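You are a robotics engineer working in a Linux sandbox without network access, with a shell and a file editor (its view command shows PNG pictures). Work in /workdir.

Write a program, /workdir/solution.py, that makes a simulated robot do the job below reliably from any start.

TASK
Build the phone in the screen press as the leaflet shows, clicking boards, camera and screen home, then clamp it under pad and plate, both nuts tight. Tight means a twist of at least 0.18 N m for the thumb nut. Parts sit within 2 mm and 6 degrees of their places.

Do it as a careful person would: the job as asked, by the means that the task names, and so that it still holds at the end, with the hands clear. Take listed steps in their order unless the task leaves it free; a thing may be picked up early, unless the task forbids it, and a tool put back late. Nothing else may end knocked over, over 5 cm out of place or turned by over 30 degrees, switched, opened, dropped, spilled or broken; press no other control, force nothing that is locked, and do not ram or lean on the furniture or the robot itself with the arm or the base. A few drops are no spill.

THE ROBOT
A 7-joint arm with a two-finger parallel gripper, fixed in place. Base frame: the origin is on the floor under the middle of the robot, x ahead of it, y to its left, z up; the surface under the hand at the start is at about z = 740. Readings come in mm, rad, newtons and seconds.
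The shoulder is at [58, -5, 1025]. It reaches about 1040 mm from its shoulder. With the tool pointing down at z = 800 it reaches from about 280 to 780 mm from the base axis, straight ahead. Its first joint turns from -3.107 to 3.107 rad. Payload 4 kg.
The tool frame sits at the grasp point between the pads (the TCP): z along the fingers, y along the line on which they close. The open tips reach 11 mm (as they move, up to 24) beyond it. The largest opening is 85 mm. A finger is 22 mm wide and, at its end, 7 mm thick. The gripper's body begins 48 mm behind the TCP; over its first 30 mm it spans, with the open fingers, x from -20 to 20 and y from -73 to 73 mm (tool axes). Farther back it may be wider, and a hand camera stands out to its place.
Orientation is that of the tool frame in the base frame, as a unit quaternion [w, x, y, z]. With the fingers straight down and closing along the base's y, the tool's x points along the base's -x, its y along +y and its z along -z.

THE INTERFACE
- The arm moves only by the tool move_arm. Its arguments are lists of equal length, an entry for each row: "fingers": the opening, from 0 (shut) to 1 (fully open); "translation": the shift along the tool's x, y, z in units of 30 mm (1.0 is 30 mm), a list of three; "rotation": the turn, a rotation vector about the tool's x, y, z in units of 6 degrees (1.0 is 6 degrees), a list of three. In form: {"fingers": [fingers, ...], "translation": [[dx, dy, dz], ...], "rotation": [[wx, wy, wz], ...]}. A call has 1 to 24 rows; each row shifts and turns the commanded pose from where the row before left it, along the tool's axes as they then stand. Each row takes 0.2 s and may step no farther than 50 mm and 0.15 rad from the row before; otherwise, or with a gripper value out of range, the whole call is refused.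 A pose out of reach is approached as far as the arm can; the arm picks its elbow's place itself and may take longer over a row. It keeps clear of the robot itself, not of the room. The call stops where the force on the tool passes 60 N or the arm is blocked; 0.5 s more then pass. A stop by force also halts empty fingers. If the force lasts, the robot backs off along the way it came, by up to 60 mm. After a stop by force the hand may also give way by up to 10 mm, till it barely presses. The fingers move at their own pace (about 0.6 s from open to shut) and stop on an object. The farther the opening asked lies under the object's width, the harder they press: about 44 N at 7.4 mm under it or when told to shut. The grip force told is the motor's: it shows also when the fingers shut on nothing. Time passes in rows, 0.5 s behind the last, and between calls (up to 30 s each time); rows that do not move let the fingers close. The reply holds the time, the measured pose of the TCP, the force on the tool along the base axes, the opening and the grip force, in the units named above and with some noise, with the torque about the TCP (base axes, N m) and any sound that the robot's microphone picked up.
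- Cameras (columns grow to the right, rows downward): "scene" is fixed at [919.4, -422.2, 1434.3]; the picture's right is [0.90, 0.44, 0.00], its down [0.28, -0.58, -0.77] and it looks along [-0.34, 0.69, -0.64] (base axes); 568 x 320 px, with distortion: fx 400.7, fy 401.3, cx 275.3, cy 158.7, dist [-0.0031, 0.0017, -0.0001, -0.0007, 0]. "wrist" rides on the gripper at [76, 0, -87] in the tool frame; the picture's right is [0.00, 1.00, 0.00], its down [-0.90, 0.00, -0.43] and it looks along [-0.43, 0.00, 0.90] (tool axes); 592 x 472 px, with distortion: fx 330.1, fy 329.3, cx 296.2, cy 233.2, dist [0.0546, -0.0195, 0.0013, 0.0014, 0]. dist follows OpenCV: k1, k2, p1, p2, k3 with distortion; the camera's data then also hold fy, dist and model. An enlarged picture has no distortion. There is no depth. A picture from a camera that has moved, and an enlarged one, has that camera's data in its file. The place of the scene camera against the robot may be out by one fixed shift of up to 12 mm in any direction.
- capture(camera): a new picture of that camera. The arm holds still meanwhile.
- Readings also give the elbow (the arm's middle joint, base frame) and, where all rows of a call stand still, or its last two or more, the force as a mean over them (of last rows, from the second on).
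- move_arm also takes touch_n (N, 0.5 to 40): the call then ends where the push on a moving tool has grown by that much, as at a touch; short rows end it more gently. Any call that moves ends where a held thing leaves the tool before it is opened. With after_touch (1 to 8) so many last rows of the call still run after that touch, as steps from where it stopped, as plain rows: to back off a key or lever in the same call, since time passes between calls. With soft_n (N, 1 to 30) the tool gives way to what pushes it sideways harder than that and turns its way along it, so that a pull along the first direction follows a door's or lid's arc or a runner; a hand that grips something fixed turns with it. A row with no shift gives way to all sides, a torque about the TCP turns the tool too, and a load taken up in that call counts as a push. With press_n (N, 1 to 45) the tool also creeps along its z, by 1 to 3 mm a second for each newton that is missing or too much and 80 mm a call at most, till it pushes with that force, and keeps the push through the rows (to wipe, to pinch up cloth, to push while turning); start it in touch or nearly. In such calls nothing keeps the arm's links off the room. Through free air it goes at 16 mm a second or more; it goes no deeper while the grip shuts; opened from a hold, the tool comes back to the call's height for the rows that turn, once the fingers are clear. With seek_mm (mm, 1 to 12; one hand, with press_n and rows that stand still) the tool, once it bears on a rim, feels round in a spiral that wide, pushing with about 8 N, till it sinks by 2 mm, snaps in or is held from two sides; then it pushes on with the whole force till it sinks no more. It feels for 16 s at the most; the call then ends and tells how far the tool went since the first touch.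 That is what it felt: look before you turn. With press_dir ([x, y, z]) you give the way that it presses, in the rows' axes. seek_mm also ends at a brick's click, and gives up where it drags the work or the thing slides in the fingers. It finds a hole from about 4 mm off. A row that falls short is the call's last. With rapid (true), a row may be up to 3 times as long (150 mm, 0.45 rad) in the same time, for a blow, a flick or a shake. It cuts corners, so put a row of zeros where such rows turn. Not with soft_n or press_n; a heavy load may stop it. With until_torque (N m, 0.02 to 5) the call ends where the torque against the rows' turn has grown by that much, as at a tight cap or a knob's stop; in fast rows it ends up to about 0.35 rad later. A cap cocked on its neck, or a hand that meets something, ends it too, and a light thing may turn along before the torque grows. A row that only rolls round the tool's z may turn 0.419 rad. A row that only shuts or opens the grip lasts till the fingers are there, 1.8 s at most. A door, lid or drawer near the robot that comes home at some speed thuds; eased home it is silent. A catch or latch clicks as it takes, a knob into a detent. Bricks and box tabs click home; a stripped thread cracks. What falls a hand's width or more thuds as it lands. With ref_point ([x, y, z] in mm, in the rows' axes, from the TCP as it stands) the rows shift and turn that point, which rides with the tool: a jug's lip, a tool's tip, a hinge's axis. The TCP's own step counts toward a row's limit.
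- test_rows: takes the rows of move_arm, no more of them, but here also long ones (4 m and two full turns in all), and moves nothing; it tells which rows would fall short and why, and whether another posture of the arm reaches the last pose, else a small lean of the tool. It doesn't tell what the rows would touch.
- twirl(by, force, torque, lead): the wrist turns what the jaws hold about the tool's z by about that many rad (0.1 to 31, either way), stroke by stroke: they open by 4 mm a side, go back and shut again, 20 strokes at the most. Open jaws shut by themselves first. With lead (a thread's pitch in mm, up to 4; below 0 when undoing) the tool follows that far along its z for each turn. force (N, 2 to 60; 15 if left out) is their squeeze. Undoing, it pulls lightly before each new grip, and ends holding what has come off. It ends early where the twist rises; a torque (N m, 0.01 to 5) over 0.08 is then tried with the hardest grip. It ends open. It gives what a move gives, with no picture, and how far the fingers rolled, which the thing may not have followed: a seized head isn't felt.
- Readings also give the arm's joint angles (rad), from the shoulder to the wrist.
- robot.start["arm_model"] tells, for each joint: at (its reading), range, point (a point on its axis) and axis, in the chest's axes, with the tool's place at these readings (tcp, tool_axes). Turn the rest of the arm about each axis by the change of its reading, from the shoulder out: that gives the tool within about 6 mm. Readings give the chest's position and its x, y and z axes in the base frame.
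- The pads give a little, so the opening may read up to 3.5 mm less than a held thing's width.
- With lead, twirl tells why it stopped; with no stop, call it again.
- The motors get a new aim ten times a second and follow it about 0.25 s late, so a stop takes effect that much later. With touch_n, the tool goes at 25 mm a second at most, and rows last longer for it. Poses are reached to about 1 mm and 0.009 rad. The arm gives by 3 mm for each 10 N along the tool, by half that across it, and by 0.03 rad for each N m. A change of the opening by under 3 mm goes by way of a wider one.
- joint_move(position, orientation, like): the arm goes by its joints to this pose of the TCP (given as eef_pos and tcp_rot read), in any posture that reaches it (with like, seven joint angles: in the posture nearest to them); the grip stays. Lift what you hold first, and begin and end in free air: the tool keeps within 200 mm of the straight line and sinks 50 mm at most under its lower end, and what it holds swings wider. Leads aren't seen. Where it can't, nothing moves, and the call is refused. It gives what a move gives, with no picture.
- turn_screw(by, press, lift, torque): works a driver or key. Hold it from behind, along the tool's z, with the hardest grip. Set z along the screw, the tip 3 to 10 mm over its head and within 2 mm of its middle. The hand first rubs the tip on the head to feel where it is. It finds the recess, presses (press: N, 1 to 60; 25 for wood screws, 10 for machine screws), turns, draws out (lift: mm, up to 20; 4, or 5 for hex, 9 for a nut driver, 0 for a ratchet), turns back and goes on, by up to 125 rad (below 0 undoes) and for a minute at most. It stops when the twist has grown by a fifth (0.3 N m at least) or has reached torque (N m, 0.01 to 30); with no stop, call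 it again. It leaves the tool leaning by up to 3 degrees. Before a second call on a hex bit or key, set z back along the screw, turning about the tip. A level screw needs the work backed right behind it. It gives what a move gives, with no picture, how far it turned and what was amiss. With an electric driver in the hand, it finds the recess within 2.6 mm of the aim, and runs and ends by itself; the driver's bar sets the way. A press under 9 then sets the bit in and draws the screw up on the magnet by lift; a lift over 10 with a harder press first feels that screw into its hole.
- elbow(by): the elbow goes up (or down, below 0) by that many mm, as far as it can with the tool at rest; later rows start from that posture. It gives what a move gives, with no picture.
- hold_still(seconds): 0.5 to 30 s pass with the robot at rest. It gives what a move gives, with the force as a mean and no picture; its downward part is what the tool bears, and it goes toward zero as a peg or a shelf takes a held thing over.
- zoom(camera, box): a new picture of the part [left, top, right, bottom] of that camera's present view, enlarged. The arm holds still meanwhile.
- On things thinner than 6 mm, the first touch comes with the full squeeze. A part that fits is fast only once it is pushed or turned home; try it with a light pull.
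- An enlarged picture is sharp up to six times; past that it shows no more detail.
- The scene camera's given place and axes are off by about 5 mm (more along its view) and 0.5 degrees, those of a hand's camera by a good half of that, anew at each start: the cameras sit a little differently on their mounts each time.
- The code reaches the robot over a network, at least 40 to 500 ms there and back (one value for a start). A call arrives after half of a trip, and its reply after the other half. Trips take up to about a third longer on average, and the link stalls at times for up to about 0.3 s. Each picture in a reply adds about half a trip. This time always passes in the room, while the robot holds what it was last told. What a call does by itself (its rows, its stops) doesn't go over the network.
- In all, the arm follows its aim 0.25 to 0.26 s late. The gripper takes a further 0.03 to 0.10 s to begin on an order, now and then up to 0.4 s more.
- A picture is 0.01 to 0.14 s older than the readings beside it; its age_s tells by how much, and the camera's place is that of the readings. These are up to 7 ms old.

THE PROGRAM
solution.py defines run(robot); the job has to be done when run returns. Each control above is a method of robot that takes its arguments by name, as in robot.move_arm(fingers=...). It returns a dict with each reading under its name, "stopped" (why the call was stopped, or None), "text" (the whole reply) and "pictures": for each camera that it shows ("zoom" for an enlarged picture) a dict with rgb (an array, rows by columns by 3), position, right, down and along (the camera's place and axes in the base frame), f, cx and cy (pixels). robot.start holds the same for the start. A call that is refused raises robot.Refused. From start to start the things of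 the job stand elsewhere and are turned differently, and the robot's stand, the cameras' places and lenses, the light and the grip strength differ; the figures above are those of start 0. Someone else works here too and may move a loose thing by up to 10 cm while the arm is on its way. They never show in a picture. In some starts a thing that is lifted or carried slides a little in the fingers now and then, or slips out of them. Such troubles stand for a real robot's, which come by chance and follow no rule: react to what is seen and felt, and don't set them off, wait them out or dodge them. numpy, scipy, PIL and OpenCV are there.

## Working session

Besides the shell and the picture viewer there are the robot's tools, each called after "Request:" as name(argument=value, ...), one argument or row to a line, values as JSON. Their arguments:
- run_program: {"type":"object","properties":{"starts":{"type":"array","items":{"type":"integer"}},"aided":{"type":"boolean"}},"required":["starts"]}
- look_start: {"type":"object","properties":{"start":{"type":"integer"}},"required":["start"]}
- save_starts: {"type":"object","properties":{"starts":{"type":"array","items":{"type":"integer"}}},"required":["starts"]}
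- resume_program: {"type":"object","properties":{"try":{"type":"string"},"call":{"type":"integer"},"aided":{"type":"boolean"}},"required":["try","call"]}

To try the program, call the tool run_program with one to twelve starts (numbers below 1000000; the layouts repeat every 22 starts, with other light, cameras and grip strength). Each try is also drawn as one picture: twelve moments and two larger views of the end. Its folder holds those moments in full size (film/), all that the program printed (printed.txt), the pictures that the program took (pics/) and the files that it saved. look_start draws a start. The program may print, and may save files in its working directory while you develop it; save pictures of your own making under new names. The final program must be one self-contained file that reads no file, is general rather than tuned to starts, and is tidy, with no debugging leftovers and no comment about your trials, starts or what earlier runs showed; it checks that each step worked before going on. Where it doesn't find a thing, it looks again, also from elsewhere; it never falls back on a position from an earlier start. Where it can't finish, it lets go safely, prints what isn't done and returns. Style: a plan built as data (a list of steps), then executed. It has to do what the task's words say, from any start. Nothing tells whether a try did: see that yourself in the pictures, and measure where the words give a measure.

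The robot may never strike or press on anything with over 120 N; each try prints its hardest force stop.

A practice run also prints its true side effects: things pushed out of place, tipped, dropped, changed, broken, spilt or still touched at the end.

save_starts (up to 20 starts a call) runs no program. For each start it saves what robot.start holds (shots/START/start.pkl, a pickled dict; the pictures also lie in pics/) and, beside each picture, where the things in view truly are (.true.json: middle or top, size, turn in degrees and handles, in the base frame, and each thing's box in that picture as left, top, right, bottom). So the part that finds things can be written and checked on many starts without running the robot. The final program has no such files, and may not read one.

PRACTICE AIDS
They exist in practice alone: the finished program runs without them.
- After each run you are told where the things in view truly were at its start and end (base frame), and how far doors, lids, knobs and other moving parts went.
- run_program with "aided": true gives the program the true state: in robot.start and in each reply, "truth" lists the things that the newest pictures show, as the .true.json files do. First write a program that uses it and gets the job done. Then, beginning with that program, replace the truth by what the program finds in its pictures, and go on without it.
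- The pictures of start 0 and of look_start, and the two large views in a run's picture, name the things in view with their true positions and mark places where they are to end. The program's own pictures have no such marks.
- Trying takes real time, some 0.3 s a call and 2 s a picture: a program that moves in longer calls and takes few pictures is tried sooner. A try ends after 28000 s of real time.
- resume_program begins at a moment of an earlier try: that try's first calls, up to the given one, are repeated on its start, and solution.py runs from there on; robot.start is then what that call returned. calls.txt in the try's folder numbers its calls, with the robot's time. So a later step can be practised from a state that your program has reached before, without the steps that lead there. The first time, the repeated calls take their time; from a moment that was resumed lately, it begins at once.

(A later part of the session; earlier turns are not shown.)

```bash
cd /workdir && cat src/60_finder.py
```

```text
# ------------------------------------------------------------------- finding

# Where the camera stands and what it looks at, in the job board's frame. The last two show the leaflet.
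SURVEY = [((-430, 0, 450), (-230, 0, 0)), ((-170, 0, 450), (30, 0, 0)), ((90, -20, 450), (290, 0, 0)),
          ((-80, 0, 450), (-280, 0, 0)), ((330, -40, 450), (130, 0, 0)),
          ((280, -110, 450), (-20, 240, 100)), ((170, -110, 450), (-20, 240, 100))]
SEARCH_AREA = (470, 270)
SURE, FAIR, CLEAR = 0.3, 0.45, 0.6
UNSEEN = (None, 0.0, None, None)


def facing_away(pose):
    """The level pose of the press or board that has its y away from the robot."""
    return level_pose(place_of(pose), yaw_of(pose) + 180 * (pose[:3, 1] @ flat(place_of(pose)) < 0))


def fit_level(model, pose, views, window):
    return fit(model, pose, views, window, 0.01, 0.01)


class Finder:
    """Finds things and keeps the bench up to date."""

    def __init__(self, robot, arm, bench, eyes):
        self.robot, self.arm, self.bench, self.eyes = robot, arm, bench, eyes

    def press_sightings(self):
        """Where the press seems to be: in the scene picture, then in pictures from above."""
        frames = [turn(Z, heading) @ shift(z=NOMINAL_TABLE) for heading in (20, 60, -20, -60, 100, -100)]
        from_above = (self.eyes.overview(*carry(frame, [(560, 130, 460), (560, -80, 0)])) for frame in frames)
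        for view in itertools.chain([View(self.robot.capture(camera="scene")["pictures"]["scene"])], from_above):
            score, pose = scan(MODELS["press"], [view], shift(400, 0, NOMINAL_TABLE + BOARD_THICKNESS), 650, 1)[0]
            if score > 0.55:
                yield facing_away(pose)

    def survey(self):
        """Find press, job board and leaflet; gives pictures of the whole bench."""
        bench, eyes = self.bench, self.eyes
        self.arm.set_gap(FULL_GAP)
        for guess in self.press_sightings():
            views = [eyes.overview(*carry(guess @ inverse(PRESS_ON_BOARD), station)) for station in SURVEY]
            eyes.gains = white_balance(views)
            for view in views:
                view.correct(eyes.mount, eyes.gains)
            pose, quality = best_of(locate(MODELS["press"], [views[1], views[k]], guess, 45) for k in (4, 6))
            note('press', desc(pose), 'q', quality, 'gains', eyes.gains)
            if quality > SURE:
                break
        else:
            raise Trouble("the press is nowhere to be seen")
        bench.press.pose = facing_away(pose)
        bench.board = bench.press.pose @ inverse(PRESS_ON_BOARD)
        points = textured_points(*views[-2:])
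        points = points[(points[:, 2] > pose[2, 3] + 25) & (np.linalg.norm(points - place_of(pose), axis=1) < 600)]
        anywhere_behind = bench.board @ shift(0, 160, 0) @ turn(X, 60) @ shift(y=LEAFLET[1] / 2), (330, LEAFLET[1] / 2)
        bench.leaflet = leaning_sheet(points, bench.board[2, 3]) or anywhere_behind
        note('leaflet', desc(inverse(bench.board) @ bench.leaflet[0]), bench.leaflet[1])
        return views[:-2]

    def feel_press(self):
        """The height of the press's top, by touch."""
        arm, press = self.arm, self.bench.press
        arm.set_gap(0)
        heights = []
        for x in (-25, 25):
            start = 18 if not heights else heights[0] - press.pose[2, 3] - PRESS_TOP + 6
            tool = press.pose @ shift(x, 0, PRESS_TOP + start + tip_depth(0)) @ pointing_down(-90)
            arm.travel(tool, self.bench.relief(), headroom=-10 if heights else 14)
            rest_force = arm.rest_force()
            if not arm.touch_down(36):
                raise Trouble("the press is not where it was seen")
            arm.bear(3, rest_force)
            heights.append(arm.tip()[2])
            arm.back_off(6)
        arm.rise(50)
        note('touch', np.array(heights))
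        return np.mean(heights) if np.ptp(heights) < 1.5 else min(heights)

    def get_bearings(self):
        """Survey the bench, calibrate the hand camera on the press and look at every thing."""
        bench, eyes, press = self.bench, self.eyes, self.bench.press
        survey = self.survey()
        views = [view for aside in (-90, 0, 90) for view in eyes.look(carry(press.pose, Z * PRESS_TOP), 100, aside)]
        press.pose[2, 3] = self.feel_press() - PRESS_TOP
        press.pose, eyes.mount = calibrate(press.model, press.pose, views)
        quality = fit_level(press.model, press.pose, views, 1)[1]
        note('press', desc(press.pose), 'q', quality, 'mount', place_of(eyes.mount), np.degrees(rotation_vector(eyes.mount)))
        if quality < 1.6 * SURE:
            eyes.mount = np.eye(4)
            raise Trouble("the hand camera could not be calibrated")
        for view in survey:
            view.correct(eyes.mount, eyes.gains)
        board = press.pose @ inverse(PRESS_ON_BOARD)
        starts = [(board, 4)] + [(pose, 14) for _, pose in scan(MODELS["board"], survey, board, 120, 2)]
        board, quality = best_of(fit_level(MODELS["board"], pose, survey, window) for pose, window in starts)
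        bench.board = facing_away(board)
        note('board', desc(inverse(press.pose) @ bench.board), 'q', quality)
        missing = [thing for thing in bench.things.values()
                   if thing is not press and not self.adopt(thing, self.follow_up(thing, self.first_guesses(thing, survey)))]
        for thing in missing:
            self.search(thing)

    def first_guesses(self, thing, survey):
        """What looks like the thing in the survey; for one too small for that, its block on the job board."""
        board, guesses = self.bench.board, []
        if thing.model.radius > 16:
            guesses += [pose for _, pose in scan(thing.model, survey, board @ shift(z=8), SEARCH_AREA, 6, 2.0)]
        if thing.name in BLOCKS:
            (x, y), _, height = BLOCKS[thing.name]
            guesses.insert(min(len(guesses), 2), board @ shift(x, y, BOARD_THICKNESS + height))
        return guesses

    def follow_up(self, thing, guesses):
        """Sightings from a close look at one guess after the other."""
        for guess in guesses:
            under_leaflet = Relief(0, [self.bench.leaflet]).heights(place_of(guess)[None])[0] > guess[2, 3] + 15
            if not under_leaflet and not self.taken(thing, guess):
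                yield self.observe(thing, guess, 18)

    def taken(self, thing, pose):
        """Whether another thing is known to be just there."""
        return any(np.linalg.norm(other.middle - thing.model.middle(pose)) < 14
                   for other in self.bench.known(thing) if other.model is thing.model)

    def identify(self, thing, views, guess, reach):
        """How the thing lies in those pictures: pose, quality and the side that is up."""
        face, *others = thing.sides
        pose, quality = locate(face, views, guess, reach)
        if isinstance(face, Nut):
            return pose, quality, face
        quality *= np.interp(credit(face, pose, views, None), (0, 1), (0 if thing.tumbled else 0.5, 1))
        if quality < CLEAR:
            pose, quality = best_of([(pose, quality), rummage(face, views, pose if quality > SURE else guess, reach)])
        if not (thing.tumbled and others):
            return pose, quality, face
        results = [(pose, quality * shows_marks(face, pose, views), face)]
        for side in others if results[0][1] < CLEAR else ():
            pose, quality = rummage(side, views, guess, reach, self.bench.relief(thing))
            results.append((pose, 1.1 * quality ** 2, side))
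        return best_of(results)

    def observe(self, thing, guess, reach, aside=0.0):
        """A sighting from a close look: pose, quality, the side that is up and the pictures."""
        radius = thing.sides[0].radius
        try:
            views = self.eyes.look(thing.model.middle(guess), radius + reach + 2, aside)
        except Trouble:
            return UNSEEN
        results = [(*self.identify(thing, views, guess, reach), views)]
        cover = [other for other in self.bench.higher(thing, results[0][0] if results[0][1] > SURE else guess)
                 if np.linalg.norm(other.middle - place_of(guess)) < radius + other.model.radius]
        if cover:
            views = [view.without(cover) for view in views]
            results.append((*self.identify(thing, views, guess, reach), views))
        pose, quality, side, views = best_of(results)
        note('  look', thing.name, 'q', quality, against_truth(replace(thing, model=side), pose), 'side' * thing.sides.index(side))
        if quality > SURE and np.linalg.norm(side.middle(pose) - thing.model.middle(guess)) > reach > 12:
            return self.observe(thing, pose, 12, aside)
        if thing.tumbled:
            quality *= 0.6 ** sum(np.linalg.norm(side.middle(pose) - place) < 6 for place in thing.missed_at)
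        return UNSEEN if self.taken(thing, pose) else (pose, quality, side, views)

    def adopt(self, thing, sightings):
        """Take the best sighting for true, as soon as it convinces; tells whether one was good enough.

        A thing whose two ends look alike is taken to have turned as little as may be.
        """
        best = UNSEEN
        for count, sighting in enumerate(sightings):
            best = best_of([best, sighting])
            if best[1] > max(SURE, CLEAR - count / 60 if thing.tumbled or thing.doubted else FAIR - count / 12):
                break
        pose, quality, side, views = best
        if quality > SURE:
            before = self.bench.board if thing.pose is None else thing.pose
            if side.symmetric and pose[:3, 0] @ before[:3, 0] < 0:
                pose = pose @ turn(Z, 180)
            thing.model, thing.pose, thing.grounded = side, pose, False
            thing.tumbled &= not thing.face_up or quality < CLEAR
            self.ground(thing, views)
        return quality > SURE

    def ground(self, thing, views):
        """Set the pose level on what is under the thing, if the pictures agree."""
        level = level_pose(place_of(thing.pose), yaw_of(thing.pose))
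        under = self.bench.relief(thing, *self.bench.higher(thing, thing.pose))
        heights = under.heights(carry(level, thing.model.hull(5) * 0.7))
        heights = np.unique(heights[abs(heights - level[2, 3]) < 6].round(2))
        if tilt_of(thing.pose) < 12 and 0 < len(heights) < 5:
            pose, level_quality = best_of(fit_level(thing.model, shift(z=z - level[2, 3]) @ level, views, 1.5)
                                          for z in heights)
            note('       level q', level_quality, 'dz', pose[2, 3] - level[2, 3], 'tilt', tilt_of(thing.pose), against_truth(thing, pose))
            quality = fit(thing.model, thing.pose, views, 1.0)[1]
            close = tilt_of(thing.pose) < 4 and abs(pose[2, 3] - level[2, 3]) < 1.6
            if level_quality > (0.5 if close else 0.85) * quality:
                thing.pose, thing.grounded = pose, True

    def comb(self, thing, point):
        """Sightings from a search of the surroundings of a point."""
        try:
            views = self.eyes.look(point, 120 + thing.model.radius)
        except Trouble:
            return
        relief = self.bench.relief(thing)
        results = []
        for model, height in itertools.product(thing.sides[:1 + thing.tumbled], (8, BOARD_THICKNESS + PRESS_TOP + 4)):
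            frame = level_pose((*point[:2], self.bench.board[2, 3] + height), yaw_of(self.bench.board))
            for score, guess in scan(model, views, frame, 125, 8, 1.5):
                if abs(relief.heights(place_of(guess)[None], 8)[0] - guess[2, 3]) < 22:
                    pose, quality = (guess, 1.0) if isinstance(model, Nut) else locate(model, views, guess, 10)
                    plain = model is not thing.sides[0]
                    results.append((quality * score * (0.3 + 0.4 * credit(model, pose, views, relief) if plain else 1), pose))
        note('  comb', thing.name, [(round(q, 2), place_of(p).round()) for q, p in sorted(results, key=lambda r: -r[0])[:4]])
        yield from self.follow_up(thing, [pose for _, pose in sorted(results, key=lambda result: -result[0])[:4]])

    def search(self, thing):
        """Look where the thing was last seen, then round there, then all over the bench; tells whether it was found."""
        board = self.bench.board
        places = [carry(board, (x, y, BOARD_THICKNESS)) for x in (-360, -180, 0, 180, 360) for y in (-110, 90)]
        close = ()
        if (last := thing.pose) is not None:
            close = (self.observe(thing, last, *look) for look in ((10 if thing.grounded else 25, 0), (25, 70)))
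            places = [place_of(last)] + sorted(places, key=lambda place: np.linalg.norm(place - place_of(last)))
        return self.adopt(thing, itertools.chain(close, *(self.comb(thing, place) for place in places)))

    def find(self, thing):
        if not self.search(thing):
            thing.tumbled, thing.missed_at = True, ()
            raise Trouble(f"the {thing.name} is nowhere to be seen")

    def review(self):
        """Measure the press and the housing anew; gives pictures of them."""
        bench, press = self.bench, self.bench.press
        before, inside = press.pose, [thing for thing in bench.known(press) if thing.fitted]
        for aside in (0, 60, 0):
            views = self.eyes.look(carry(press.pose, Z * PRESS_TOP), 80, aside)
            pose, quality = fit_level(press.model, press.pose, [view.without(inside) for view in views], 4)
            note('  review press q', quality, difference(press.pose, pose) * (1, 1, 1, 57, 57, 57))
            if quality > 0.8 * SURE:
                break
            if aside:
                self.find(press)
                press.pose = facing_away(shift(z=before[2, 3] - press.pose[2, 3]) @ press.pose)
        else:
            raise Trouble("the press cannot be made out")
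        press.pose = pose
        for thing in inside:
            thing.pose = pose @ inverse(before) @ thing.pose
        return views
```

```bash
cd /workdir && ls runs | tail -50 | tr '\n' ' '; cat t_gauge.py; for r in 029 030 031 032; do for d in runs/${r}_*; do awk '/^== /{s=$0} /gauge q/{ if (s ~ /pad/) print FILENAME, $0}' $d/log.txt; done; done | cut -c1-200
```

```text
023_start53 024_start66 024_start67 024_start68 024_start69 024_start70 024_start71 024_start72 024_start73 024_start74 024_start75 025_start88 025_start89 025_start90 025_start91 025_start92 025_start93 025_start94 025_start95 025_start96 025_start97 026_start110 026_start111 026_start112 026_start113 026_start114 026_start115 026_start116 026_start117 026_start118 026_start119 027_start0 027_start1 028_start0 028_start3 029_start111 029_start116 030_start111 031_start111 031_start116 032_start132 032_start133 032_start134 032_start135 032_start136 032_start137 032_start138 032_start139 032_start140 032_start141 import re,glob,sys,numpy as np,collections
D=collections.defaultdict(list)
for run in sys.argv[1:]:
  for d in sorted(glob.glob(f'runs/{run}_start*')):
    import os
    f=d+'/log.txt' if os.path.exists(d+'/log.txt') else d+'/printed.txt'
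    name=None
    for l in open(f):
        m=re.match(r'\s+pick (.*) q ',l)
        if m: name=m.group(1)
        m=re.match(r'\s+gauge q (\S+) \[(.*?)\] (.*)',l)
        if m: D[name.rstrip(' 12')].append((float(m.group(1)),np.array(m.group(2).split(),float),m.group(3),d[5:]))
for n,v in D.items():
    q=np.array([a[0] for a in v]); o=np.array([a[1] for a in v])
    print(n,len(v),'q med %.2f p10 %.2f'%(np.median(q),np.percentile(q,10)),'median',np.median(o,axis=0).round(2))
    for a in v:
        if np.abs(a[1][:2]-np.median(o,axis=0)[:2]).max()>1.1 or a[0]<0.4: print('     ',a[3],a[0],a[1],a[2])
runs/032_start132/log.txt    gauge q 0.85 [-1.31  0.04  0.08 -0.28 -0.18 -0.12] err [-0.6  0.1 -0.2] yaw 0 tilt 0/0
runs/032_start132/log.txt    gauge q 0.86 [ 0.34  0.12  0.08  0.05 -0.25 -0.29] err [ 1.1 -0.3 -0. ] yaw 0 tilt 0/0
runs/032_start133/log.txt    gauge q 0.94 [-0.78  0.5   0.05  0.24 -0.08  0.06] err [-0.3  0.2 -0.5] yaw -0 tilt 0/0
runs/032_start134/log.txt    gauge q 0.98 [-1.36 -0.58  0.29  0.07 -1.29 -0.08] err [ 0.   0.5 -1.2] yaw 0 tilt 1/2
runs/032_start135/log.txt    gauge q 0.88 [-0.46 -0.    0.06 -0.62 -0.02 -0.06] err [ 0.6 -1.   0.1] yaw 0 tilt 1/0
runs/032_start136/log.txt    gauge q 0.89 [-1.7   0.39  0.07  0.11  0.06 -0.13] err [ 0.3 -0.7  0.2] yaw -0 tilt 0/0
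runs/032_start137/log.txt    gauge q 0.85 [-0.45  0.14  0.14  0.39  0.04  0.03] err [ 0.4  0.1 -0.6] yaw -0 tilt 0/1
runs/032_start138/log.txt    gauge q 0.92 [-0.61 -0.13 -0.08  0.08  0.01 -0.16] err [-0.3  1.  -0.4] yaw -0 tilt 0/0
runs/032_start139/log.txt    gauge q 0.6 [ 8.06 -0.58 -0.14 -0.02  1.16  0.44] err [ 6.7 -5.8  0.9] yaw -0 tilt 1/4
runs/032_start140/log.txt    gauge q 0.8 [ 1.51  0.54  0.03  0.27 -1.05 -0.4 ] err [ 1.5 -2.5  0.5] yaw 0 tilt 1/0
runs/032_start140/log.txt    gauge q 0.9 [ 0.1   0.36  0.07  0.06 -0.11 -0.04] err [ 0.2 -0.7 -0.3] yaw -0 tilt 0/0
runs/032_start141/log.txt    gauge q 0.95 [ 0.31  0.48  0.14 -0.15 -0.22 -0.05] err [-0.4 -0.1 -0.2] yaw 0 tilt 0/0awk: fatal: cannot open file `runs/029_start111/log.txt' for reading: No such file or directory
awk: fatal: cannot open file `runs/029_start116/log.txt' for reading: No such file or directory
awk: fatal: cannot open file `runs/030_start111/log.txt' for reading: No such file or directory
```

```bash
cd /workdir && cat src/30_models.py
```

```text
# -------------------------------------------------------------------- models

BRIGHT, DARK = 1, -1


@dataclass
class Face:
    """A flat, convex patch of a thing, as seen from above."""
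    outline: np.ndarray
    z: float
    colour: str = None
    contrast: int = 0
    near_z: float = None
    edges: bool = True


def rectangle(xs, ys, z, colour=None, contrast=0, chamfer=0.0, **options):
    """near_z is the height of the edge that shows on the sides facing the camera (nan: none)."""
    (x0, x1), (y0, y1) = (span if isinstance(span, tuple) else (-span, span) for span in (xs, ys))
    c = chamfer
    outline = [(x0 + c, y0), (x1 - c, y0), (x1, y0 + c), (x1, y1 - c),
               (x1 - c, y1), (x0 + c, y1), (x0, y1 - c), (x0, y0 + c)]
    return Face(np.array(outline if c else outline[::2], float), z, colour, contrast, **options)


def disc(x, y, radius, z, colour=None, contrast=0, **options):
    count = int(np.clip(4 * round(radius), 4, 28))
    angles = 2 * np.pi * (np.arange(count) + 0.5) / count
    ring = radius / math.cos(math.pi / count) * np.c_[np.cos(angles), np.sin(angles)]
    return Face(ring + (x, y), z, colour, contrast, **options)


def depth_inside(outline, points):
    sides = np.roll(outline, -1, axis=0) - outline
    inward = unit(np.c_[-sides[:, 1], sides[:, 0]])
    return ((points[:, None, :2] - outline) * inward).sum(axis=2).min(axis=1)


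class Model:
    """The size of a thing, with sample points on its edges and colours."""

    def __init__(self, size, faces, symmetric=False, stands_on=None):
        self.size = np.array(size, float)
        self.faces = faces
        self.symmetric = symmetric
        self.radius = math.hypot(*size[:2]) / 2
        self.edges = self.sample_edges()
        self.colours = self.sample_colours(stands_on)

    def sample_edges(self):
        rows = []
        pitch = max(2.0, self.radius / 14)
        for face in self.faces:
            breadth = np.ptp(face.outline, axis=0).min()
            near_z = face.z if face.near_z is None else face.near_z
            for start, end in zip(face.outline, np.roll(face.outline, -1, axis=0)):
                length = np.linalg.norm(end - start)
                tangent = (end - start) / length
                slanted_corner = len(face.outline) == 8 and 0.1 < abs(tangent[0]) < 0.9 and breadth > 20
                if not face.edges or slanted_corner or length < 1.2 < np.ptp(face.outline, axis=0).max() / 4:
                    continue
                count = max(1, round(length / pitch))
                for u in (np.arange(count) + 0.5) / count:
                    rows.append((*(start + u * (end - start)), face.z, *tangent, 0, tangent[1], -tangent[0], 0,
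                                 length / count, face.contrast, breadth, near_z))
        rows = np.array(rows)
        return dict(point=rows[:, 0:3], tangent=rows[:, 3:6], normal=rows[:, 6:9], length=rows[:, 9],
                    contrast=rows[:, 10], breadth=rows[:, 11], near_z=rows[:, 12])

    def edges_seen_from(self, eye, window):
        """The edges that show from there and are coarse enough for a search window that wide."""
        edges = dict(self.edges)
        sight = unit(eye - edges["point"])
        facing = (sight * edges["normal"]).sum(axis=1) > 0.03
        edges["point"] = np.c_[edges["point"][:, :2], np.where(facing, edges["near_z"], edges["point"][:, 2])]
        use = (~np.isnan(edges["point"][:, 2]) & (sight[:, 2] > 0.25)
               & ((edges["breadth"] > 1.2 * window) | (edges["length"] > 2 * edges["breadth"])))
        return {key: value[use] for key, value in edges.items()}

    def sample_colours(self, stands_on):
        """Groups of (colour, whether it is wanted there, points); the last group lies just outside."""
        half = self.size[:2] / 2
        step = max(0.7, self.radius / 60)
        grid = corners(spaced(-half[0], half[0], step), spaced(-half[1], half[1], step), [0])
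        names = np.full(len(grid), "", object)
        inset = min(1.2, self.radius / 14)
        for face in self.faces:
            depth = depth_inside(face.outline, grid)
            names[depth > -inset] = ""
            names[depth > inset] = face.colour or ""
            grid[depth > inset, 2] = face.z
        dice = np.random.default_rng(0)
        groups = [(name, True, dice.permutation(grid[names == name])[:24]) for name in sorted(set(names) - {""})]
        around = half + 3 + self.radius / 30
        ring = corners(spaced(-around[0], around[0], around[0] / 3), spaced(-around[1], around[1], around[1] / 2.5),
                       [self.size[2] / 2])
        ring = ring[np.isclose(abs(ring[:, :2]), around).any(axis=1)]
        body = self.faces[0].colour
        if stands_on:
            return groups + [(stands_on, True, ring)]
        return groups + ([(body, False, ring)] if body else [])

    def top(self, pose):
        """The box that stands for the thing in a relief."""
        if tilt_of(pose) < 30:
            return pose @ shift(z=self.size[2]), self.size[:2] / 2
        frame = shift(*self.middle(pose)) @ turn(Z, heading_of(pose[:3, 2]))
        points = carry(inverse(frame) @ pose, self.hull())
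        return frame @ shift(z=points[:, 2].max()), abs(points[:, :2]).max(axis=0)

    def tops(self, pose):
        return [self.top(pose)]

    def middle(self, pose):
        return carry(pose, (0, 0, self.size[2] / 2))

    def hull(self, step=10.0):
        x, y, z = self.size
        return box_skin(((-x / 2, x / 2), (-y / 2, y / 2), (0, z)), step)


def top_box(frame, xs, ys, z):
    return frame @ shift(np.mean(xs), np.mean(ys), z), (np.ptp(xs) / 2, np.ptp(ys) / 2)


class Housing(Model):
    """A tray, parted into bays by ribs."""

    def tops(self, pose):
        if tilt_of(pose) > 30:
            return [self.top(pose)]
        return ([top_box(pose, (-64, 64), (-30, 30), FLOOR)] + [top_box(pose, *rib, RIB_TOP) for rib in RIBS]
                + [top_box(pose, *wall, RIM_TOP) for wall in WALLS])


def circle(radius, z, count):
    angles = np.linspace(0, 2 * np.pi, count, endpoint=False)
    return np.c_[radius * np.cos(angles), radius * np.sin(angles), np.full(count, z)]


class Nut(Model):
    """A knurled head on a collar; it may lie any way up."""

    DRUMS = ((13.2, 6.0, 16.0), (8.0, 0.0, 6.0))
    RIMS = ((13.0, 15.8, 36), (13.0, 6.2, 36), (7.9, 0.1, 24), (3.3, 16.0, 16), (3.3, 0.0, 16))

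    def __init__(self):
        super().__init__((26.4, 26.4, 16), [disc(0, 0, 13, 16, "gold")], symmetric=True)

    def drums(self):
        return [np.vstack([circle(radius, z, 20) for z in ends]) for radius, *ends in self.DRUMS]

    def hull(self, step=None):
        return np.vstack(self.drums())

    def edges_seen_from(self, eye, window):
        points = np.vstack([circle(*rim) for rim in self.RIMS])
        tangents = unit(np.cross(Z, points))
        for radius, low, high in self.DRUMS:
            for side in (1, -1):
                flank = side * radius * unit(np.cross(Z, eye))
                points = np.vstack([points, flank + np.outer(spaced(low + 1.5, high - 1.5, 2), Z)])
        tangents = np.vstack([tangents, np.tile(Z, (len(points) - len(tangents), 1))])
        sight = unit(eye - points)
        path = points[:, None] + np.arange(1.0, 30)[:, None] * sight[:, None]
        hidden = np.any([(np.hypot(path[..., 0], path[..., 1]) < radius - 0.3) & (path[..., 2] > low)
                         & (path[..., 2] < high) for radius, low, high in self.DRUMS], axis=(0, 2))
        normals = np.cross(tangents, sight)
        use = ~hidden & (np.linalg.norm(normals, axis=1) > 0.45)
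        return dict(point=points[use], tangent=tangents[use], normal=unit(normals[use]),
                    length=np.full(use.sum(), 1.5), contrast=np.zeros(use.sum()))


NONE = math.nan
BOARD_THICKNESS = 6.0
PRESS_TOP = 20.0
BRACKET_TOP = 24.0
STUD_X, STUD_TOP = 82.0, 54.0
FLOOR, RIB_TOP, RIM_TOP = 2.0, 4.3, 5.3
PART_HEIGHT = 5.0
NUT_WAIST = 11.0
LEAFLET = (420.0, 306.0)

BRACKETS = [(tuple(sorted((sx * xs[0], sx * xs[1]))), tuple(sorted((sy * ys[0], sy * ys[1]))))
            for sx in (1, -1) for sy in (1, -1) for xs, ys in (((43.8, 69.8), (30.1, 35.8)), ((64.1, 69.8), (9.8, 35.8)))]

WALLS = [((-64, 64), (-30, -28)), ((-64, 64), (28, 30)), ((-64, -60), (-30, 30)), ((60, 64), (-30, 30))]
RIBS = [((-39.6, -38.8), (-27, 27)), ((22.7, 23.5), (-27, 27)), ((41.8, 42.6), (13.5, 27)),
        ((-59, -40.5), (13.55, 14.35)), ((-59, -40.5), (-10.6, -9.8)), ((24.5, 59), (12.05, 12.85))]

# The blocks that the job board has for its parts: middle, half size and height.
BLOCKS = {
    "screen": ((-205, 2), (60, 26), 5),
    "plate": ((0, -90), (93, 22), 7),
    "main board": ((-160, -90), (15.5, 17.5), 7),
    "battery": ((-245, -90), (28, 25.5), 7),
    "charging board": ((140, -95), (7.7, 9), 7),
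    "camera": ((190, -95), (6, 5), 7),
    "card reader": ((240, -95), (6.4, 5), 7),
    "speaker": ((165, -40), (7.7, 6), 7),
    "motor": ((215, -40), (7.7, 4.2), 7),
}


MODELS = {
    "board": Model((620, 280, BOARD_THICKNESS), [
        rectangle(310, 140, BOARD_THICKNESS, "blue", chamfer=12, near_z=NONE),
    ], symmetric=True),
    "press": Model((196, 96, PRESS_TOP), [
        rectangle(97.7, 47.7, PRESS_TOP - 1.5, "black", DARK, near_z=NONE),
        *[rectangle(xs, ys, BRACKET_TOP - 0.4, "lime", BRIGHT) for xs, ys in BRACKETS],
    ], symmetric=True, stands_on="blue"),
    "housing": Housing((128, 60, RIM_TOP), [
        rectangle(64, 30, RIM_TOP, None, chamfer=6),
        rectangle(60, 28, FLOOR, "pale", edges=False),
        rectangle((-56.25, -43.25), (17.0, 25.2), FLOOR, "peach"),
        rectangle((-56.25, -43.25), (-5.45, 9.15), FLOOR, "lilac"),
        rectangle((-56.25, -43.25), (-24.95, -13.95), FLOOR, None, DARK),
        rectangle((45.9, 56.9), (15.7, 25.1), FLOOR, "pink"),
        rectangle((30.05, 53.75), (-21.2, 4.8), FLOOR, "mint"),
        *[rectangle(*rib, RIB_TOP, None, DARK, near_z=FLOOR) for rib in RIBS],
    ]),
    "main board": Model((35, 39, PART_HEIGHT), [
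        rectangle(17.5, 19.5, 2.8, "green", near_z=NONE),
        rectangle((-17, -12), (8, 18.5), 5, "pale", BRIGHT),
        rectangle((-7.0, -1.1), (8.9, 14.9), 3.8, "black", DARK, near_z=2.8),
        rectangle((3, 16.5), (5, 18.5), 5, "black", DARK, near_z=2.8),
        rectangle((-16.3, 2.7), (-18.2, -1.2), 5, "pale", BRIGHT),
        rectangle((6.1, 16.3), (-18.2, -7.2), 5, "pale", BRIGHT),
    ]),
    "card reader": Model((16.8, 13.8, PART_HEIGHT), [
        rectangle(8.3, 6.8, 4.9, "pale", BRIGHT),
        *[rectangle((x - 1, x + 1), 3.9, 5, "straw", DARK) for x in (-4.5, 0, 4.5)],
    ], symmetric=True),
    "camera": Model((16.2, 13.8, PART_HEIGHT), [
        rectangle(8.1, 6.9, 4.2, "red"),
        disc(0, 0, 5.6, 5, "black", DARK, near_z=4.2),
        disc(0, 0, 2.55, 5),
    ], symmetric=True),
    "charging board": Model((19.3, 22, PART_HEIGHT), [
        rectangle(9.65, 11, 2.8, "navy"),
        rectangle((-9.5, -1.8), 4.3, 4.6, "pale", BRIGHT, chamfer=1.2, near_z=NONE),
        rectangle((5.4, 8.7), 9.5, 5, "black", DARK, near_z=2.8),
    ]),
    "motor": Model((19.3, 12.3, PART_HEIGHT), [
        rectangle(9.6, 6.1, 4.9, "orange"),
        rectangle(4.9, 5.05, 5, "orange"),
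    ], symmetric=True),
    "speaker": Model((19.3, 16.2, PART_HEIGHT), [
        rectangle(9.65, 8.1, 4.9, "black", DARK, near_z=NONE),
        rectangle(6.8, 5.4, 5, None, edges=False),
        *[disc(2.06 * i, 2.38 * j, 0.65, 5, None, BRIGHT) for i in range(-3, 4) for j in range(-2, 3)],
    ], symmetric=True),
    "battery": Model((60, 55, PART_HEIGHT), [
        rectangle(30, 27.5, 5, "black", near_z=NONE),
        rectangle((-25, 16), (-20, 20), 5, None, edges=False),
        rectangle((21.3, 30), 27.5, 5, "yellow", BRIGHT),
        rectangle((24, 28.8), 8.25, 5, None, DARK),
    ]),
    "screen": Model((128, 60, 4.8), [
        rectangle(64, 30, 4.4, "black", DARK, chamfer=6, near_z=NONE),
        disc(51.5, 20.5, 2.7, 4.6, "navy", BRIGHT),
        rectangle((56.6, 58.8), 8, 4.6, None, BRIGHT),
        Face(np.array([(61, -10.5), (43.5, -28), (61, -28)]), 4.6, "red", BRIGHT),
    ]),
    "pad": Model((118, 52, 8), [rectangle(59, 26, 8, "yellow", near_z=NONE)], symmetric=True),
    "plate": Model((190, 48, 8), [
        rectangle(95, 24, 8, "pale"),
        disc(-STUD_X, 0, 4.1, 8, None, DARK), disc(STUD_X, 0, 4.1, 8, None, DARK),
    ], symmetric=True),
    "nut": Nut(),
}


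def other_sides(name, colour, stands):
    """A part as it looks on its face and, if it can stand so, on its long and on its short edge."""
    x, y, z = MODELS[name].size
    sizes = [(x, y, z), (x, z, y), (y, z, x)] if stands else [(x, y, z)]
    return [Model((a, b, c), [rectangle(a / 2, b / 2 - 0.2 * (c > z), c - 0.4 * (c == z), colour, near_z=near)
                              for near in (0, None)], symmetric=True) for a, b, c in sizes]


# The parts that are small enough to tumble when they fall.
OTHER_SIDES = {name: other_sides(name, colour, stands) for name, colour, stands in [
    ("main board", "green", False), ("charging board", "navy", False), ("card reader", "pale", True),
    ("camera", "red", True), ("motor", "orange", True), ("speaker", "slate", True)]}
```

```bash
cd /workdir && for d in runs/032_*; do echo $d; awk '/^== /{s=$0} { if (s ~ /\(pad\)/ && ($0 ~ /level q|pick|gauge|check pad|down|align/)) print $0}' $d/log.txt; done | cut -c1-170
```

```text
runs/032_start132
       level q 0.46 dz -3.9 tilt 4.55 err [ 1.  -2.7 -4.8] yaw 2 tilt 0/4
       level q 0.45 dz -4.4 tilt 4.71 err [ 1.1 -2.6 -4.8] yaw 2 tilt 0/4
  pick pad q 0.96 moved [ 0.11 -0.16 -0.  ] skew 0.0 slant 30.7 cost 3.5
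       level q 0.6 dz 0.66 tilt 0.18 err [0.4 0.2 0.2] yaw 0 tilt 0/0
       level q 0.71 dz 0.6 tilt 0.33 err [0.4 0.1 0.2] yaw 0 tilt 0/0
  pick pad q 0.88 moved [ 0.14 -0.56 -0.  ] skew 0.0 slant 0.0 cost 0.0
   gauge q 0.85 [-1.31  0.04  0.08 -0.28 -0.18 -0.12] err [-0.6  0.1 -0.2] yaw 0 tilt 0/0
   down [-0.25 -0.06  0.41] slack 1.5 [0.1 0.3 0.4]
   align [0.45 0.21 1.11] [ 0.  -0.1 -1.2]
   check pad q 0.87 [2.05 0.42]
       level q 0.69 dz -1.01 tilt 2.09 err [0.4 0.3 0.3] yaw 0 tilt 0/0
       level q 0.84 dz 0.14 tilt 0.67 err [0.2 0.4 0.3] yaw 0 tilt 0/0
       level q 0.83 dz 0.25 tilt 0.14 err [0.2 0.3 0.3] yaw 0 tilt 0/0
  pick pad q 0.95 moved [-0.21 -0.72 -0.  ] skew 0.0 slant 0.0 cost 0.0
   gauge q 0.86 [ 0.34  0.12  0.08  0.05 -0.25 -0.29] err [ 1.1 -0.3 -0. ] yaw 0 tilt 0/0
   down [ 0.16 -0.32 -0.09] slack 1.5 [-0.2 -0.2 -0.1]
   align [-0.28  0.    0.81] [-0.6  0.3 -0.2]
   check pad q 0.83 [-1.16  0.61]
       level q 0.71 dz 0.37 tilt 0.13 err [0.2 0.7 0.3] yaw -0 tilt 0/0
runs/032_start133
       level q 0.48 dz 1.52 tilt 4.57 err [-1.2  0.7  1.1] yaw -0 tilt 0/5
       level q 0.37 dz 1.84 tilt 4.89 err [-0.5  0.9  1.1] yaw 1 tilt 0/5
  pick pad q 0.0 moved [-0.44 -0.17  0.  ] skew 22 slant 30.82 cost 3.5
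       level q 0.61 dz 1.15 tilt 1.11 err [-0.8  0.1  0.1] yaw -0 tilt 0/0
       level q 0.55 dz 1.17 tilt 0.23 err [-0.6 -0.2  0.1] yaw -0 tilt 0/0
  pick pad q 0.77 moved [ 0.15  0.38 -0.  ] skew 12 slant 35.0 cost 3.5
       level q 0.82 dz 0.39 tilt 0.63 err [-1.  -0.2  0.1] yaw 0 tilt 0/0
       level q 0.63 dz 0.87 tilt 0.25 err [-0.7 -0.4  0.1] yaw 0 tilt 0/0
  pick pad q 0.82 moved [ 0.01 -0.52 -0.  ] skew 0.0 slant 0.0 cost 0.0
   gauge q 0.94 [-0.78  0.5   0.05  0.24 -0.08  0.06] err [-0.3  0.2 -0.5] yaw -0 tilt 0/0
   down [ 0.58  0.39 -0.07] slack 1.5 [ 0.6  0.1 -0.9]
   align [-0.01 -0.29  0.24] [ 0.  -0.1 -0.1]
   check pad q 0.79 [-0.    0.57]
runs/032_start134
       level q 0.5 dz 0.83 tilt 0.21 err [-0.   0.1 -0.1] yaw 0 tilt 0/0
  pick pad q 0.79 moved [ 0.48  0.17 -0.  ] skew 0.0 slant 15.0 cost 1.5
   gauge q 0.98 [-1.36 -0.58  0.29  0.07 -1.29 -0.08] err [ 0.   0.5 -1.2] yaw 0 tilt 1/2
   down [ 0.03  0.02 -0.67] slack 1.5 [-0.2 -0.5  0.5]
   align [ 0.18  0.09 -0.18] [ 1.  -0.6  1.2]
   check pad q 0.78 [-0.09  0.09]
runs/032_start135
       level q 0.89 dz 0.3 tilt 0.14 err [ 0.9 -0.3  0. ] yaw 0 tilt 0/0
  pick pad q 0.82 moved [-0.19 -0.93 -0.  ] skew 0.0 slant 0.0 cost 0.0
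   gauge q 0.88 [-0.46 -0.    0.06 -0.62 -0.02 -0.06] err [ 0.6 -1.   0.1] yaw 0 tilt 1/0
   down [-1.33  0.22  0.35] slack 1.5 [-0.6  0.8 -0.3]
   align [ 0.3  -0.23  1.55] [-0.9  0.1  0.1]
   check pad q 0.84 [-0.04  0.18]
runs/032_start136
       level q 0.53 dz 1.07 tilt 0.24 err [ 0.2 -0.3  0. ] yaw 0 tilt 0/0
       level q 0.54 dz 0.8 tilt 0.33 err [ 0.6 -0.6  0. ] yaw 1 tilt 0/0
  pick pad q 0.8 moved [ 0.17 -0.05 -0.  ] skew 0.0 slant 25.0 cost 2.5
       level q 0.74 dz 0.57 tilt 0.19 err [ 0.7 -0.9  0. ] yaw -0 tilt 0/0
       level q 0.7 dz 0.68 tilt 0.19 err [ 0.7 -0.5  0. ] yaw -0 tilt 0/0
  pick pad q 0.93 moved [-0.03 -0.92 -0.  ] skew 0.0 slant 0.0 cost 0.0
   gauge q 0.89 [-1.7   0.39  0.07  0.11  0.06 -0.13] err [ 0.3 -0.7  0.2] yaw -0 tilt 0/0
   down [ 0.06 -0.48  0.03] slack 1.5 [-0.2 -0.2 -0.3]
   align [-0.09  0.37  0.63] [0.5 0.1 0.5]
   check pad q 0.82 [-0.29 -0.62]
runs/032_start137
       level q 0.37 dz 1.5 tilt 10.02 err [-0.9  0.5  0.9] yaw -0 tilt 0/9
  pick pad q 0.81 moved [ 0.26  0.3  -0.  ] skew 0.0 slant 17.29 cost 2.4
   gauge q 0.85 [-0.45  0.14  0.14  0.39  0.04  0.03] err [ 0.4  0.1 -0.6] yaw -0 tilt 0/1
   down [ 0.27  0.12 -0.52] slack 1.5 [0.2 0.1 0.9]
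   align [ 0.01 -0.19  0.59] [-0.2  0.4 -1.3]
   check pad q 0.56 [-1.01  0.15]
runs/032_start138
       level q 0.49 dz 0.83 tilt 0.27 err [0.5 0.3 0.2] yaw 1 tilt 0/0
       level q 0.58 dz 0.6 tilt 0.2 err [0.4 0.  0.2] yaw 0 tilt 0/0
  pick pad q 0.55 moved [-1.29 -0.31 -0.  ] skew 0.0 slant 25.0 cost 2.5
       level q 0.74 dz 0.57 tilt 0.09 err [0.6 0.6 0.2] yaw 0 tilt 0/0
       level q 0.61 dz 0.71 tilt 0.09 err [0.8 0.8 0.2] yaw 0 tilt 0/0
  pick pad q 0.87 moved [-0.31 -0.52 -0.  ] skew 0.0 slant 0.0 cost 0.0
   gauge q 0.92 [-0.61 -0.13 -0.08  0.08  0.01 -0.16] err [-0.3  1.  -0.4] yaw -0 tilt 0/0
   down [-0.01  0.37 -1.01] slack 1.5 [-0.2 -0.1  0.2]
   align [ 0.27 -0.33 -0.61] [-0.2  0.8  0.6]
   check pad q 0.85 [0.05 0.5 ]
runs/032_start139
       level q 0.55 dz 0.89 tilt 0.07 err [-0.1  0.   0. ] yaw -0 tilt 0/0
  pick pad q 0.67 moved [ 0.7  -1.12 -0.  ] skew 0.0 slant 15.0 cost 3.3
   gauge q 0.6 [ 8.06 -0.58 -0.14 -0.02  1.16  0.44] err [ 6.7 -5.8  0.9] yaw -0 tilt 1/4
   down [ 0.47  0.25 -1.54] slack 1.5 [-0.1 -0.1 -0.2]
   align [ 0.15 -0.14 -0.42] [-0.8  0.   0.2]
   check pad q 0.37 [-0.79 -0.11]
runs/032_start140
       level q 0.77 dz 0.53 tilt 0.36 err [-0.1 -0.7 -0.1] yaw 0 tilt 0/0
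  pick pad q 0.85 moved [-0.05 -0.96 -0.  ] skew 0.0 slant 0.0 cost 0.0
   gauge q 0.8 [ 1.51  0.54  0.03  0.27 -1.05 -0.4 ] err [ 1.5 -2.5  0.5] yaw 0 tilt 1/0
   down [-0.87  0.47  0.99] slack 1.5 [-0.2  0.   0.9]
   align [0.26 0.19 1.99] [ 0.9 -0.4  0. ]
   check pad q 0.72 [-2.6   0.22]
       level q 0.69 dz -0.27 tilt 1.08 err [ 0.8 -0.7  0. ] yaw -0 tilt 0/0
       level q 0.7 dz 0.74 tilt 1.16 err [ 0.1 -0.8  0. ] yaw -0 tilt 0/0
       level q 0.77 dz 0.36 tilt 0.39 err [ 0.6 -0.4  0. ] yaw -0 tilt 0/0
  pick pad q 0.97 moved [ 0.18 -0.6  -0.  ] skew 0.0 slant 0.0 cost 0.0
   gauge q 0.9 [ 0.1   0.36  0.07  0.06 -0.11 -0.04] err [ 0.2 -0.7 -0.3] yaw -0 tilt 0/0
   down [0.31 0.36 0.13] slack 1.5 [-0.2 -0.2  0.7]
   align [ 0.17 -0.21  1.23] [-0.6 -0.2  0.8]
   check pad q 0.73 [0.07 0.16]
runs/032_start141
       level q 0.77 dz 0.48 tilt 0.06 err [ 0.2 -0.4  0.1] yaw 0 tilt 0/0
  pick pad q 0.71 moved [ 0.05  0.2  -0.  ] skew 0.0 slant 15.0 cost 1.5
   gauge q 0.95 [ 0.31  0.48  0.14 -0.15 -0.22 -0.05] err [-0.4 -0.1 -0.2] yaw 0 tilt 0/0
   down [-0.41  0.24  0.03] slack 1.5 [-0.4 -1.5  0.3]
   align [-0.19  0.19  0.24] [-0.4 -0.4 -0.5]
   check pad q 0.78 [0.03 0.37]
```

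```bash
cd /workdir && awk '/^== /{s=$0} { if (s ~ /\(camera\)/) print $0}' runs/032_start132/log.txt | cut -c1-190; cat runs/032_start132/printed.txt | head -30; cat x_off.py x_stress.py
```

```text
== seat (camera) t=271 calls=185 pics=54
  look camera q 0.92 err [ 0.5  0.4 -0. ] yaw -0 tilt 2/0 
       level q 0.88 dz -0.27 tilt 1.63 err [ 0.4  0.3 -0.3] yaw -0 tilt 0/0
  pick camera q 0.89 moved [-0.09  0.05  0.  ] skew 0.0 slant 0.0 cost 1.87
   closed 16.5 19.7 [-0.82  0.   -1.1 ] [-0.03 -0.07  0.13]
   gauge q 0.8 [-0.22  0.62  0.    0.12  0.43 -2.1 ] err [ 0.1 -0.2  0.1] yaw 2 tilt 0/1
   base housing q 0.63 [ 0.32 -0.18  0.03] lack 1.4
off on purpose camera 181 3.2
   down [0.06 0.01 2.36] slack 2.0 [-0.3  0.   0.3]
   ring [0.17 0.73 2.24] [ 0.7 -0.4  2.8]
   ring [0.33 0.78 2.13] [-1.3 -0.6  4.6]
   touch [0.12 0.03 0.95] [0.88 0.03 3.21] 1
   rub [-0.58  0.03  0.95] [ 0.2 -1.   3.5] 1
   rub [-0.78 -0.57  0.85] [ 0.6 -0.5  2.7] 1
   push [ 0.01 -0.44  0.55] [-0.01 -0.28  7.6 ] 1
   touch [-0.38 -0.57  0.85] [-0.02 -0.26  3.46] 1
   rub [-0.72 -0.29  0.85] [-1.2 -0.3  3.6] 1
   rub [-0.52 -0.79  0.85] [0.  0.  4.1] 1
   push [ 0.23 -0.64  0.25] [ 0.19 -0.39 17.73] 1
   touch [ 0.22 -0.07  0.95] [1.27 0.21 2.82] 1
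   rub [-0.92  0.01  1.15] [0.5 0.2 2.3] 1
   rub [-1.07 -0.31  1.05] [-0.4 -0.5  4.4] 1
   push [-0.25 -0.4   0.15] [-0.67 -1.62 30.12] 1
seat (camera): the camera does not click, so it may be the wrong way round
  review press q 0.58 [-0.16  0.1   0.   -0.    0.    0.05]
== seat (camera) t=376 calls=256 pics=61
  look camera q 0.88 err [ 0.1 -0.3  0.6] yaw -1 tilt 7/5 
       level q 0.73 dz 0.39 tilt 7.34 err [ 0.4 -0.3  1. ] yaw 1 tilt 0/5
  look camera q 0.93 err [-0.1 -0.4  0.4] yaw -1 tilt 7/5 
       level q 0.75 dz 0.53 tilt 7.3 err [ 0.2 -0.4  1. ] yaw 1 tilt 0/5
  aside camera to [-146.   84.    6.] yaw -90.0 tilt 0.0
  pick camera q 0.86 moved [-0.25  0.17  0.  ] skew 0.0 slant 7.96 cost 5.09
   closed 13.7 20.0 [-0.82 -0.    0.37] [0.1  0.14 0.2 ]
  look camera q 0.92 err [ 0.7  0.  -0.1] yaw 0 tilt 1/0 
       level q 0.89 dz -0.25 tilt 1.14 err [ 0.6 -0.  -0.3] yaw 0 tilt 0/0
  look camera q 0.91 err [ 0.7  0.1 -0. ] yaw 0 tilt 1/0 
       level q 0.86 dz -0.3 tilt 1.28 err [ 0.6  0.1 -0.3] yaw 0 tilt 0/0
  pick camera q 0.93 moved [-0.39  0.14  0.  ] skew 0.0 slant 0.0 cost 1.87
   closed 16.7 21.0 [-0.1  -0.   -0.12] [-0.05  0.17  0.07]
   gauge q 0.75 [ 0.49  0.03 -0.01  0.1   0.35 -0.53] err [ 0.5  0.1 -0. ] yaw 1 tilt 0/1
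   base housing q 0.65 [-1.06  0.12 -0.02] lack 1.4
   down [-0.15 -0.11  1.15] slack 2.0 [0.1 0.5 0.4]
   touch [ 0.19 -0.34  0.16] [-0.42  0.58  3.52] 1
   push [-0.06 -0.42  0.06] [-0.27  0.26  7.64] 1
   touch [0.19 0.16 0.26] [-0.02  0.76  3.85] 1
   push [0.23 0.2  0.16] [-0.59  0.94 17.26] 1
   touch [0.21 0.11 0.06] [ 1.28 -0.65  2.85] 1
   push [ 0.28  0.21 -0.04] [-1.13 -0.04 28.85] 1
seat (camera): the camera does not click, so it may be the wrong way round
  review press q 0.73 [-0.06 -0.01  0.    0.    0.   -0.  ]
== seat (camera) t=512 calls=355 pics=75
  look camera q 0.89 err [ 0.9 -0.3  0.2] yaw 1 tilt 2/0 
       level q 0.78 dz -0.48 tilt 1.69 err [ 0.8 -0.4 -0.3] yaw 0 tilt 0/0
  look camera q 0.89 err [ 0.6 -0.5 -0.6] yaw 0 tilt 2/0 
       level q 0.87 dz 0.23 tilt 1.62 err [ 0.8 -0.5 -0.3] yaw 1 tilt 0/0
  aside camera to [-174.   96.    6.] yaw 180.0 tilt 0.0
  pick camera q 0.79 moved [-0.12  0.07  0.  ] skew 0.0 slant 0.0 cost 1.87
   closed 10.5 0.0 [-0.15  0.    1.69] [0.14 0.32 2.14]
seat (camera): the camera is not in the fingers
  look camera q 0.9 err [0.1 0.8 0.1] yaw -1 tilt 3/0 
       level q 0.78 dz -0.39 tilt 3.46 err [ 0.1  0.6 -0.3] yaw -0 tilt 0/0
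  review press q 0.74 [ 0.04 -0.09  0.    0.    0.   -0.03]
== seat (camera) t=543 calls=380 pics=84
  look camera q 0.91 err [ 0.   0.6 -0.1] yaw -0 tilt 3/0 
       level q 0.86 dz -0.21 tilt 3.42 err [ 0.1  0.6 -0.3] yaw -0 tilt 0/0
  look camera q 0.9 err [-0.1  0.5  0.1] yaw -1 tilt 3/0 
       level q 0.81 dz -0.4 tilt 3.26 err [-0.1  0.4 -0.3] yaw -0 tilt 0/0
  drag camera [ 5.66 -5.66  0.  ] (0, 5) 0
  look camera q 0.88 err [ 0.6 -0.3 -0.2] yaw -1 tilt 3/0 
       level q 0.88 dz -0.07 tilt 2.68 err [ 0.6 -0.3 -0.3] yaw -1 tilt 0/0
  look camera q 0.78 err [ 0.8 -0.2  0.3] yaw -0 tilt 2/0 
       level q 0.68 dz -0.57 tilt 2.03 err [ 0.7 -0.2 -0.3] yaw -0 tilt 0/0
  look camera q 0.83 err [ 0.8 -0.4 -0.2] yaw -1 tilt 2/0 
       level q 0.82 dz -0.07 tilt 1.83 err [ 0.8 -0.5 -0.3] yaw -0 tilt 0/0
  drag camera [18.39 18.38  0.  ] (0, 0) 0
  look camera q 0.2 err [17.   5.1  8.1] yaw -90 tilt 55/0 
  look camera q 0.91 err [ 0.7 -0.4  0.2] yaw -1 tilt 1/0 
  look camera q 0.89 err [ 0.6 -0.4  0.2] yaw -0 tilt 2/0 
       level q 0.52 dz -1.56 tilt 1.84 err [ 0.8 -1.1 -1.3] yaw -0 tilt 0/0
  look camera q 0.9 err [ 0.6 -0.5 -0.1] yaw -0 tilt 2/0 
       level q 0.52 dz -1.22 tilt 1.91 err [ 0.3 -0.5 -1.3] yaw -1 tilt 0/0
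  look camera q 0.88 err [ 0.6 -0.5  0. ] yaw -0 tilt 1/0 
       level q 0.56 dz -1.32 tilt 1.32 err [ 0.  -0.5 -1.3] yaw -0 tilt 0/0
  aside camera to [-174.   96.    6.] yaw 180.0 tilt 0.0
  pick camera q 0.86 moved [-0.02 -0.78  0.  ] skew 0.0 slant 0.0 cost 1.87
   closed 16.4 19.9 [-0.7  -0.    0.29] [-0.48  0.2   0.42]
  look camera q 0.9 err [ 0.5  0.3 -0.2] yaw -0 tilt 2/0 
       level q 0.89 dz -0.11 tilt 1.57 err [ 0.5  0.2 -0.3] yaw -0 tilt 0/0
  look camera q 0.9 err [ 0.4  0.3 -0.1] yaw -0 tilt 1/0 
       level q 0.87 dz -0.2 tilt 1.43 err [ 0.4  0.2 -0.3] yaw -0 tilt 0/0
  pick camera q 0.93 moved [ 0.25 -0.02  0.  ] skew 0.0 slant 0.0 cost 1.87
   closed 16.4 19.9 [-0.35 -0.   -0.31] [-0.09  0.23 -0.12]
   gauge q 0.82 [-1.16  0.14 -0.   -0.01 -0.27  1.76] err [ 0.1  0.5 -0.8] yaw -2 tilt 0/0
   base housing q 0.61 [ 0.84 -0.08 -0.08] lack 1.4
   down [-0.7  -0.07  1.51] slack 2.0 [ 0.1 -0.1  1. ]
    ! 493 heard: snap | stopped in row 1: the force on the tool changed by as much as was asked; the commanded pose now lies on the row's line, as far along as the tool got
   touch [-0.11 -0.12  0.04] [ 0.5  -0.14  3.85] 2
   push [-0.32  0.12  0.04] [ 0.46 -0.65  8.22] 2
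  review press q 0.78 [ 0.09  0.13  0.   -0.    0.    0.02]
   check camera q 0.85 [-0.03  0.14]
   truth camera err [ 0.7 -0.3 -0.3] yaw 0 tilt 0/0
off on purpose
seat (camera): the camera does not click, so it may be the wrong way round
seat (camera): the camera does not click, so it may be the wrong way round
seat (camera): the camera is not in the fingers
off on purpose
off on purpose
seat (pad): the pad is not in its place
The phone is built and clamped.
t=2536 calls=1659 pics=231

# ---- experiment: put parts down a few mm off at the first try
_fetch=Job.fetch
def fetch(self,step):
    place,lack=_fetch(self,step)
    if step.on=='housing' and step.thing not in DEV.setdefault('offed',set()) and DEV['dice'].random()<0.5:
        DEV['offed'].add(step.thing); a=DEV['dice'].choice([0,90,180,270])+DEV['dice'].normal(0,15); r=DEV['dice'].uniform(1.5,3.2)
        print('off on purpose',step.thing,round(a),round(r,1)); place=place@turn(Z,a)@shift(r)@turn(Z,-a)
    return place,lack
Job.fetch=fetch
_check=Job.check_assembly
def check_assembly(self,latest):
    try: _check(self,latest)
    finally: note('   truth',latest.thing,against_truth(self.things[latest.thing],self.things[latest.thing].pose))
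Job.check_assembly=check_assembly
def run(robot):
    DEV['dice']=np.random.default_rng(int(robot.start['pictures']['wrist']['rgb'].sum()))
    _run(Spy(robot)); print(clock())

# ---- experiment: roll parts over, let go of them on the way, record how they look
import pickle
_follow=Arm.follow
def follow(self,poses,rest=0,**o):
    if DEV.get('drop') is not None and len(poses)>5:
        u=DEV.pop('drop'); k=max(int(u*len(poses)),2); first=max(k-4,0)
        if first: _follow(self,poses[:first])
        DEV['drop_row']=(k-first-1)
        r=_follow(self,poses[first:k+2],rest=1)
        self.opening=min(self.opening+16,85); print('    ! let go in row',k,'of',len(poses),'z',round(poses[k][2,3]-746))
        return dict(r,stopped='dropped on purpose')
    return _follow(self,poses,rest,**o)
Arm.follow=follow
class Dropper:
    def __init__(s,r): s.r=r; s.start=r.start; s.Refused=r.Refused
    def __getattr__(s,n):
        def call(**k):
            if n=='move_arm' and DEV.get('drop_row') is not None:
                j=DEV.pop('drop_row'); k['fingers']=[f if i<j else min(f+16/85,1) for i,f in enumerate(k['fingers'])]
            return getattr(s.r,n)(**k)
        return call

_bring=Hands.bring
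def bring(self,target,height):
    far=np.linalg.norm(flat(place_of(target)-self.held.middle))>60
    DEV['drop']=DEV['dice'].uniform(0.3,0.97) if far and DEV['left'] and DEV['dice'].random()<0.3 else None
    DEV['left']-=DEV['drop'] is not None
    try: _bring(self,target,height)
    finally: DEV['drop']=None
Hands.bring=bring
def run(robot):
    DEV['dice']=np.random.default_rng(int(robot.start['pictures']['wrist']['rgb'].sum())); DEV['left']=5
    _run(Dropper(Spy(robot))); print(clock())
```

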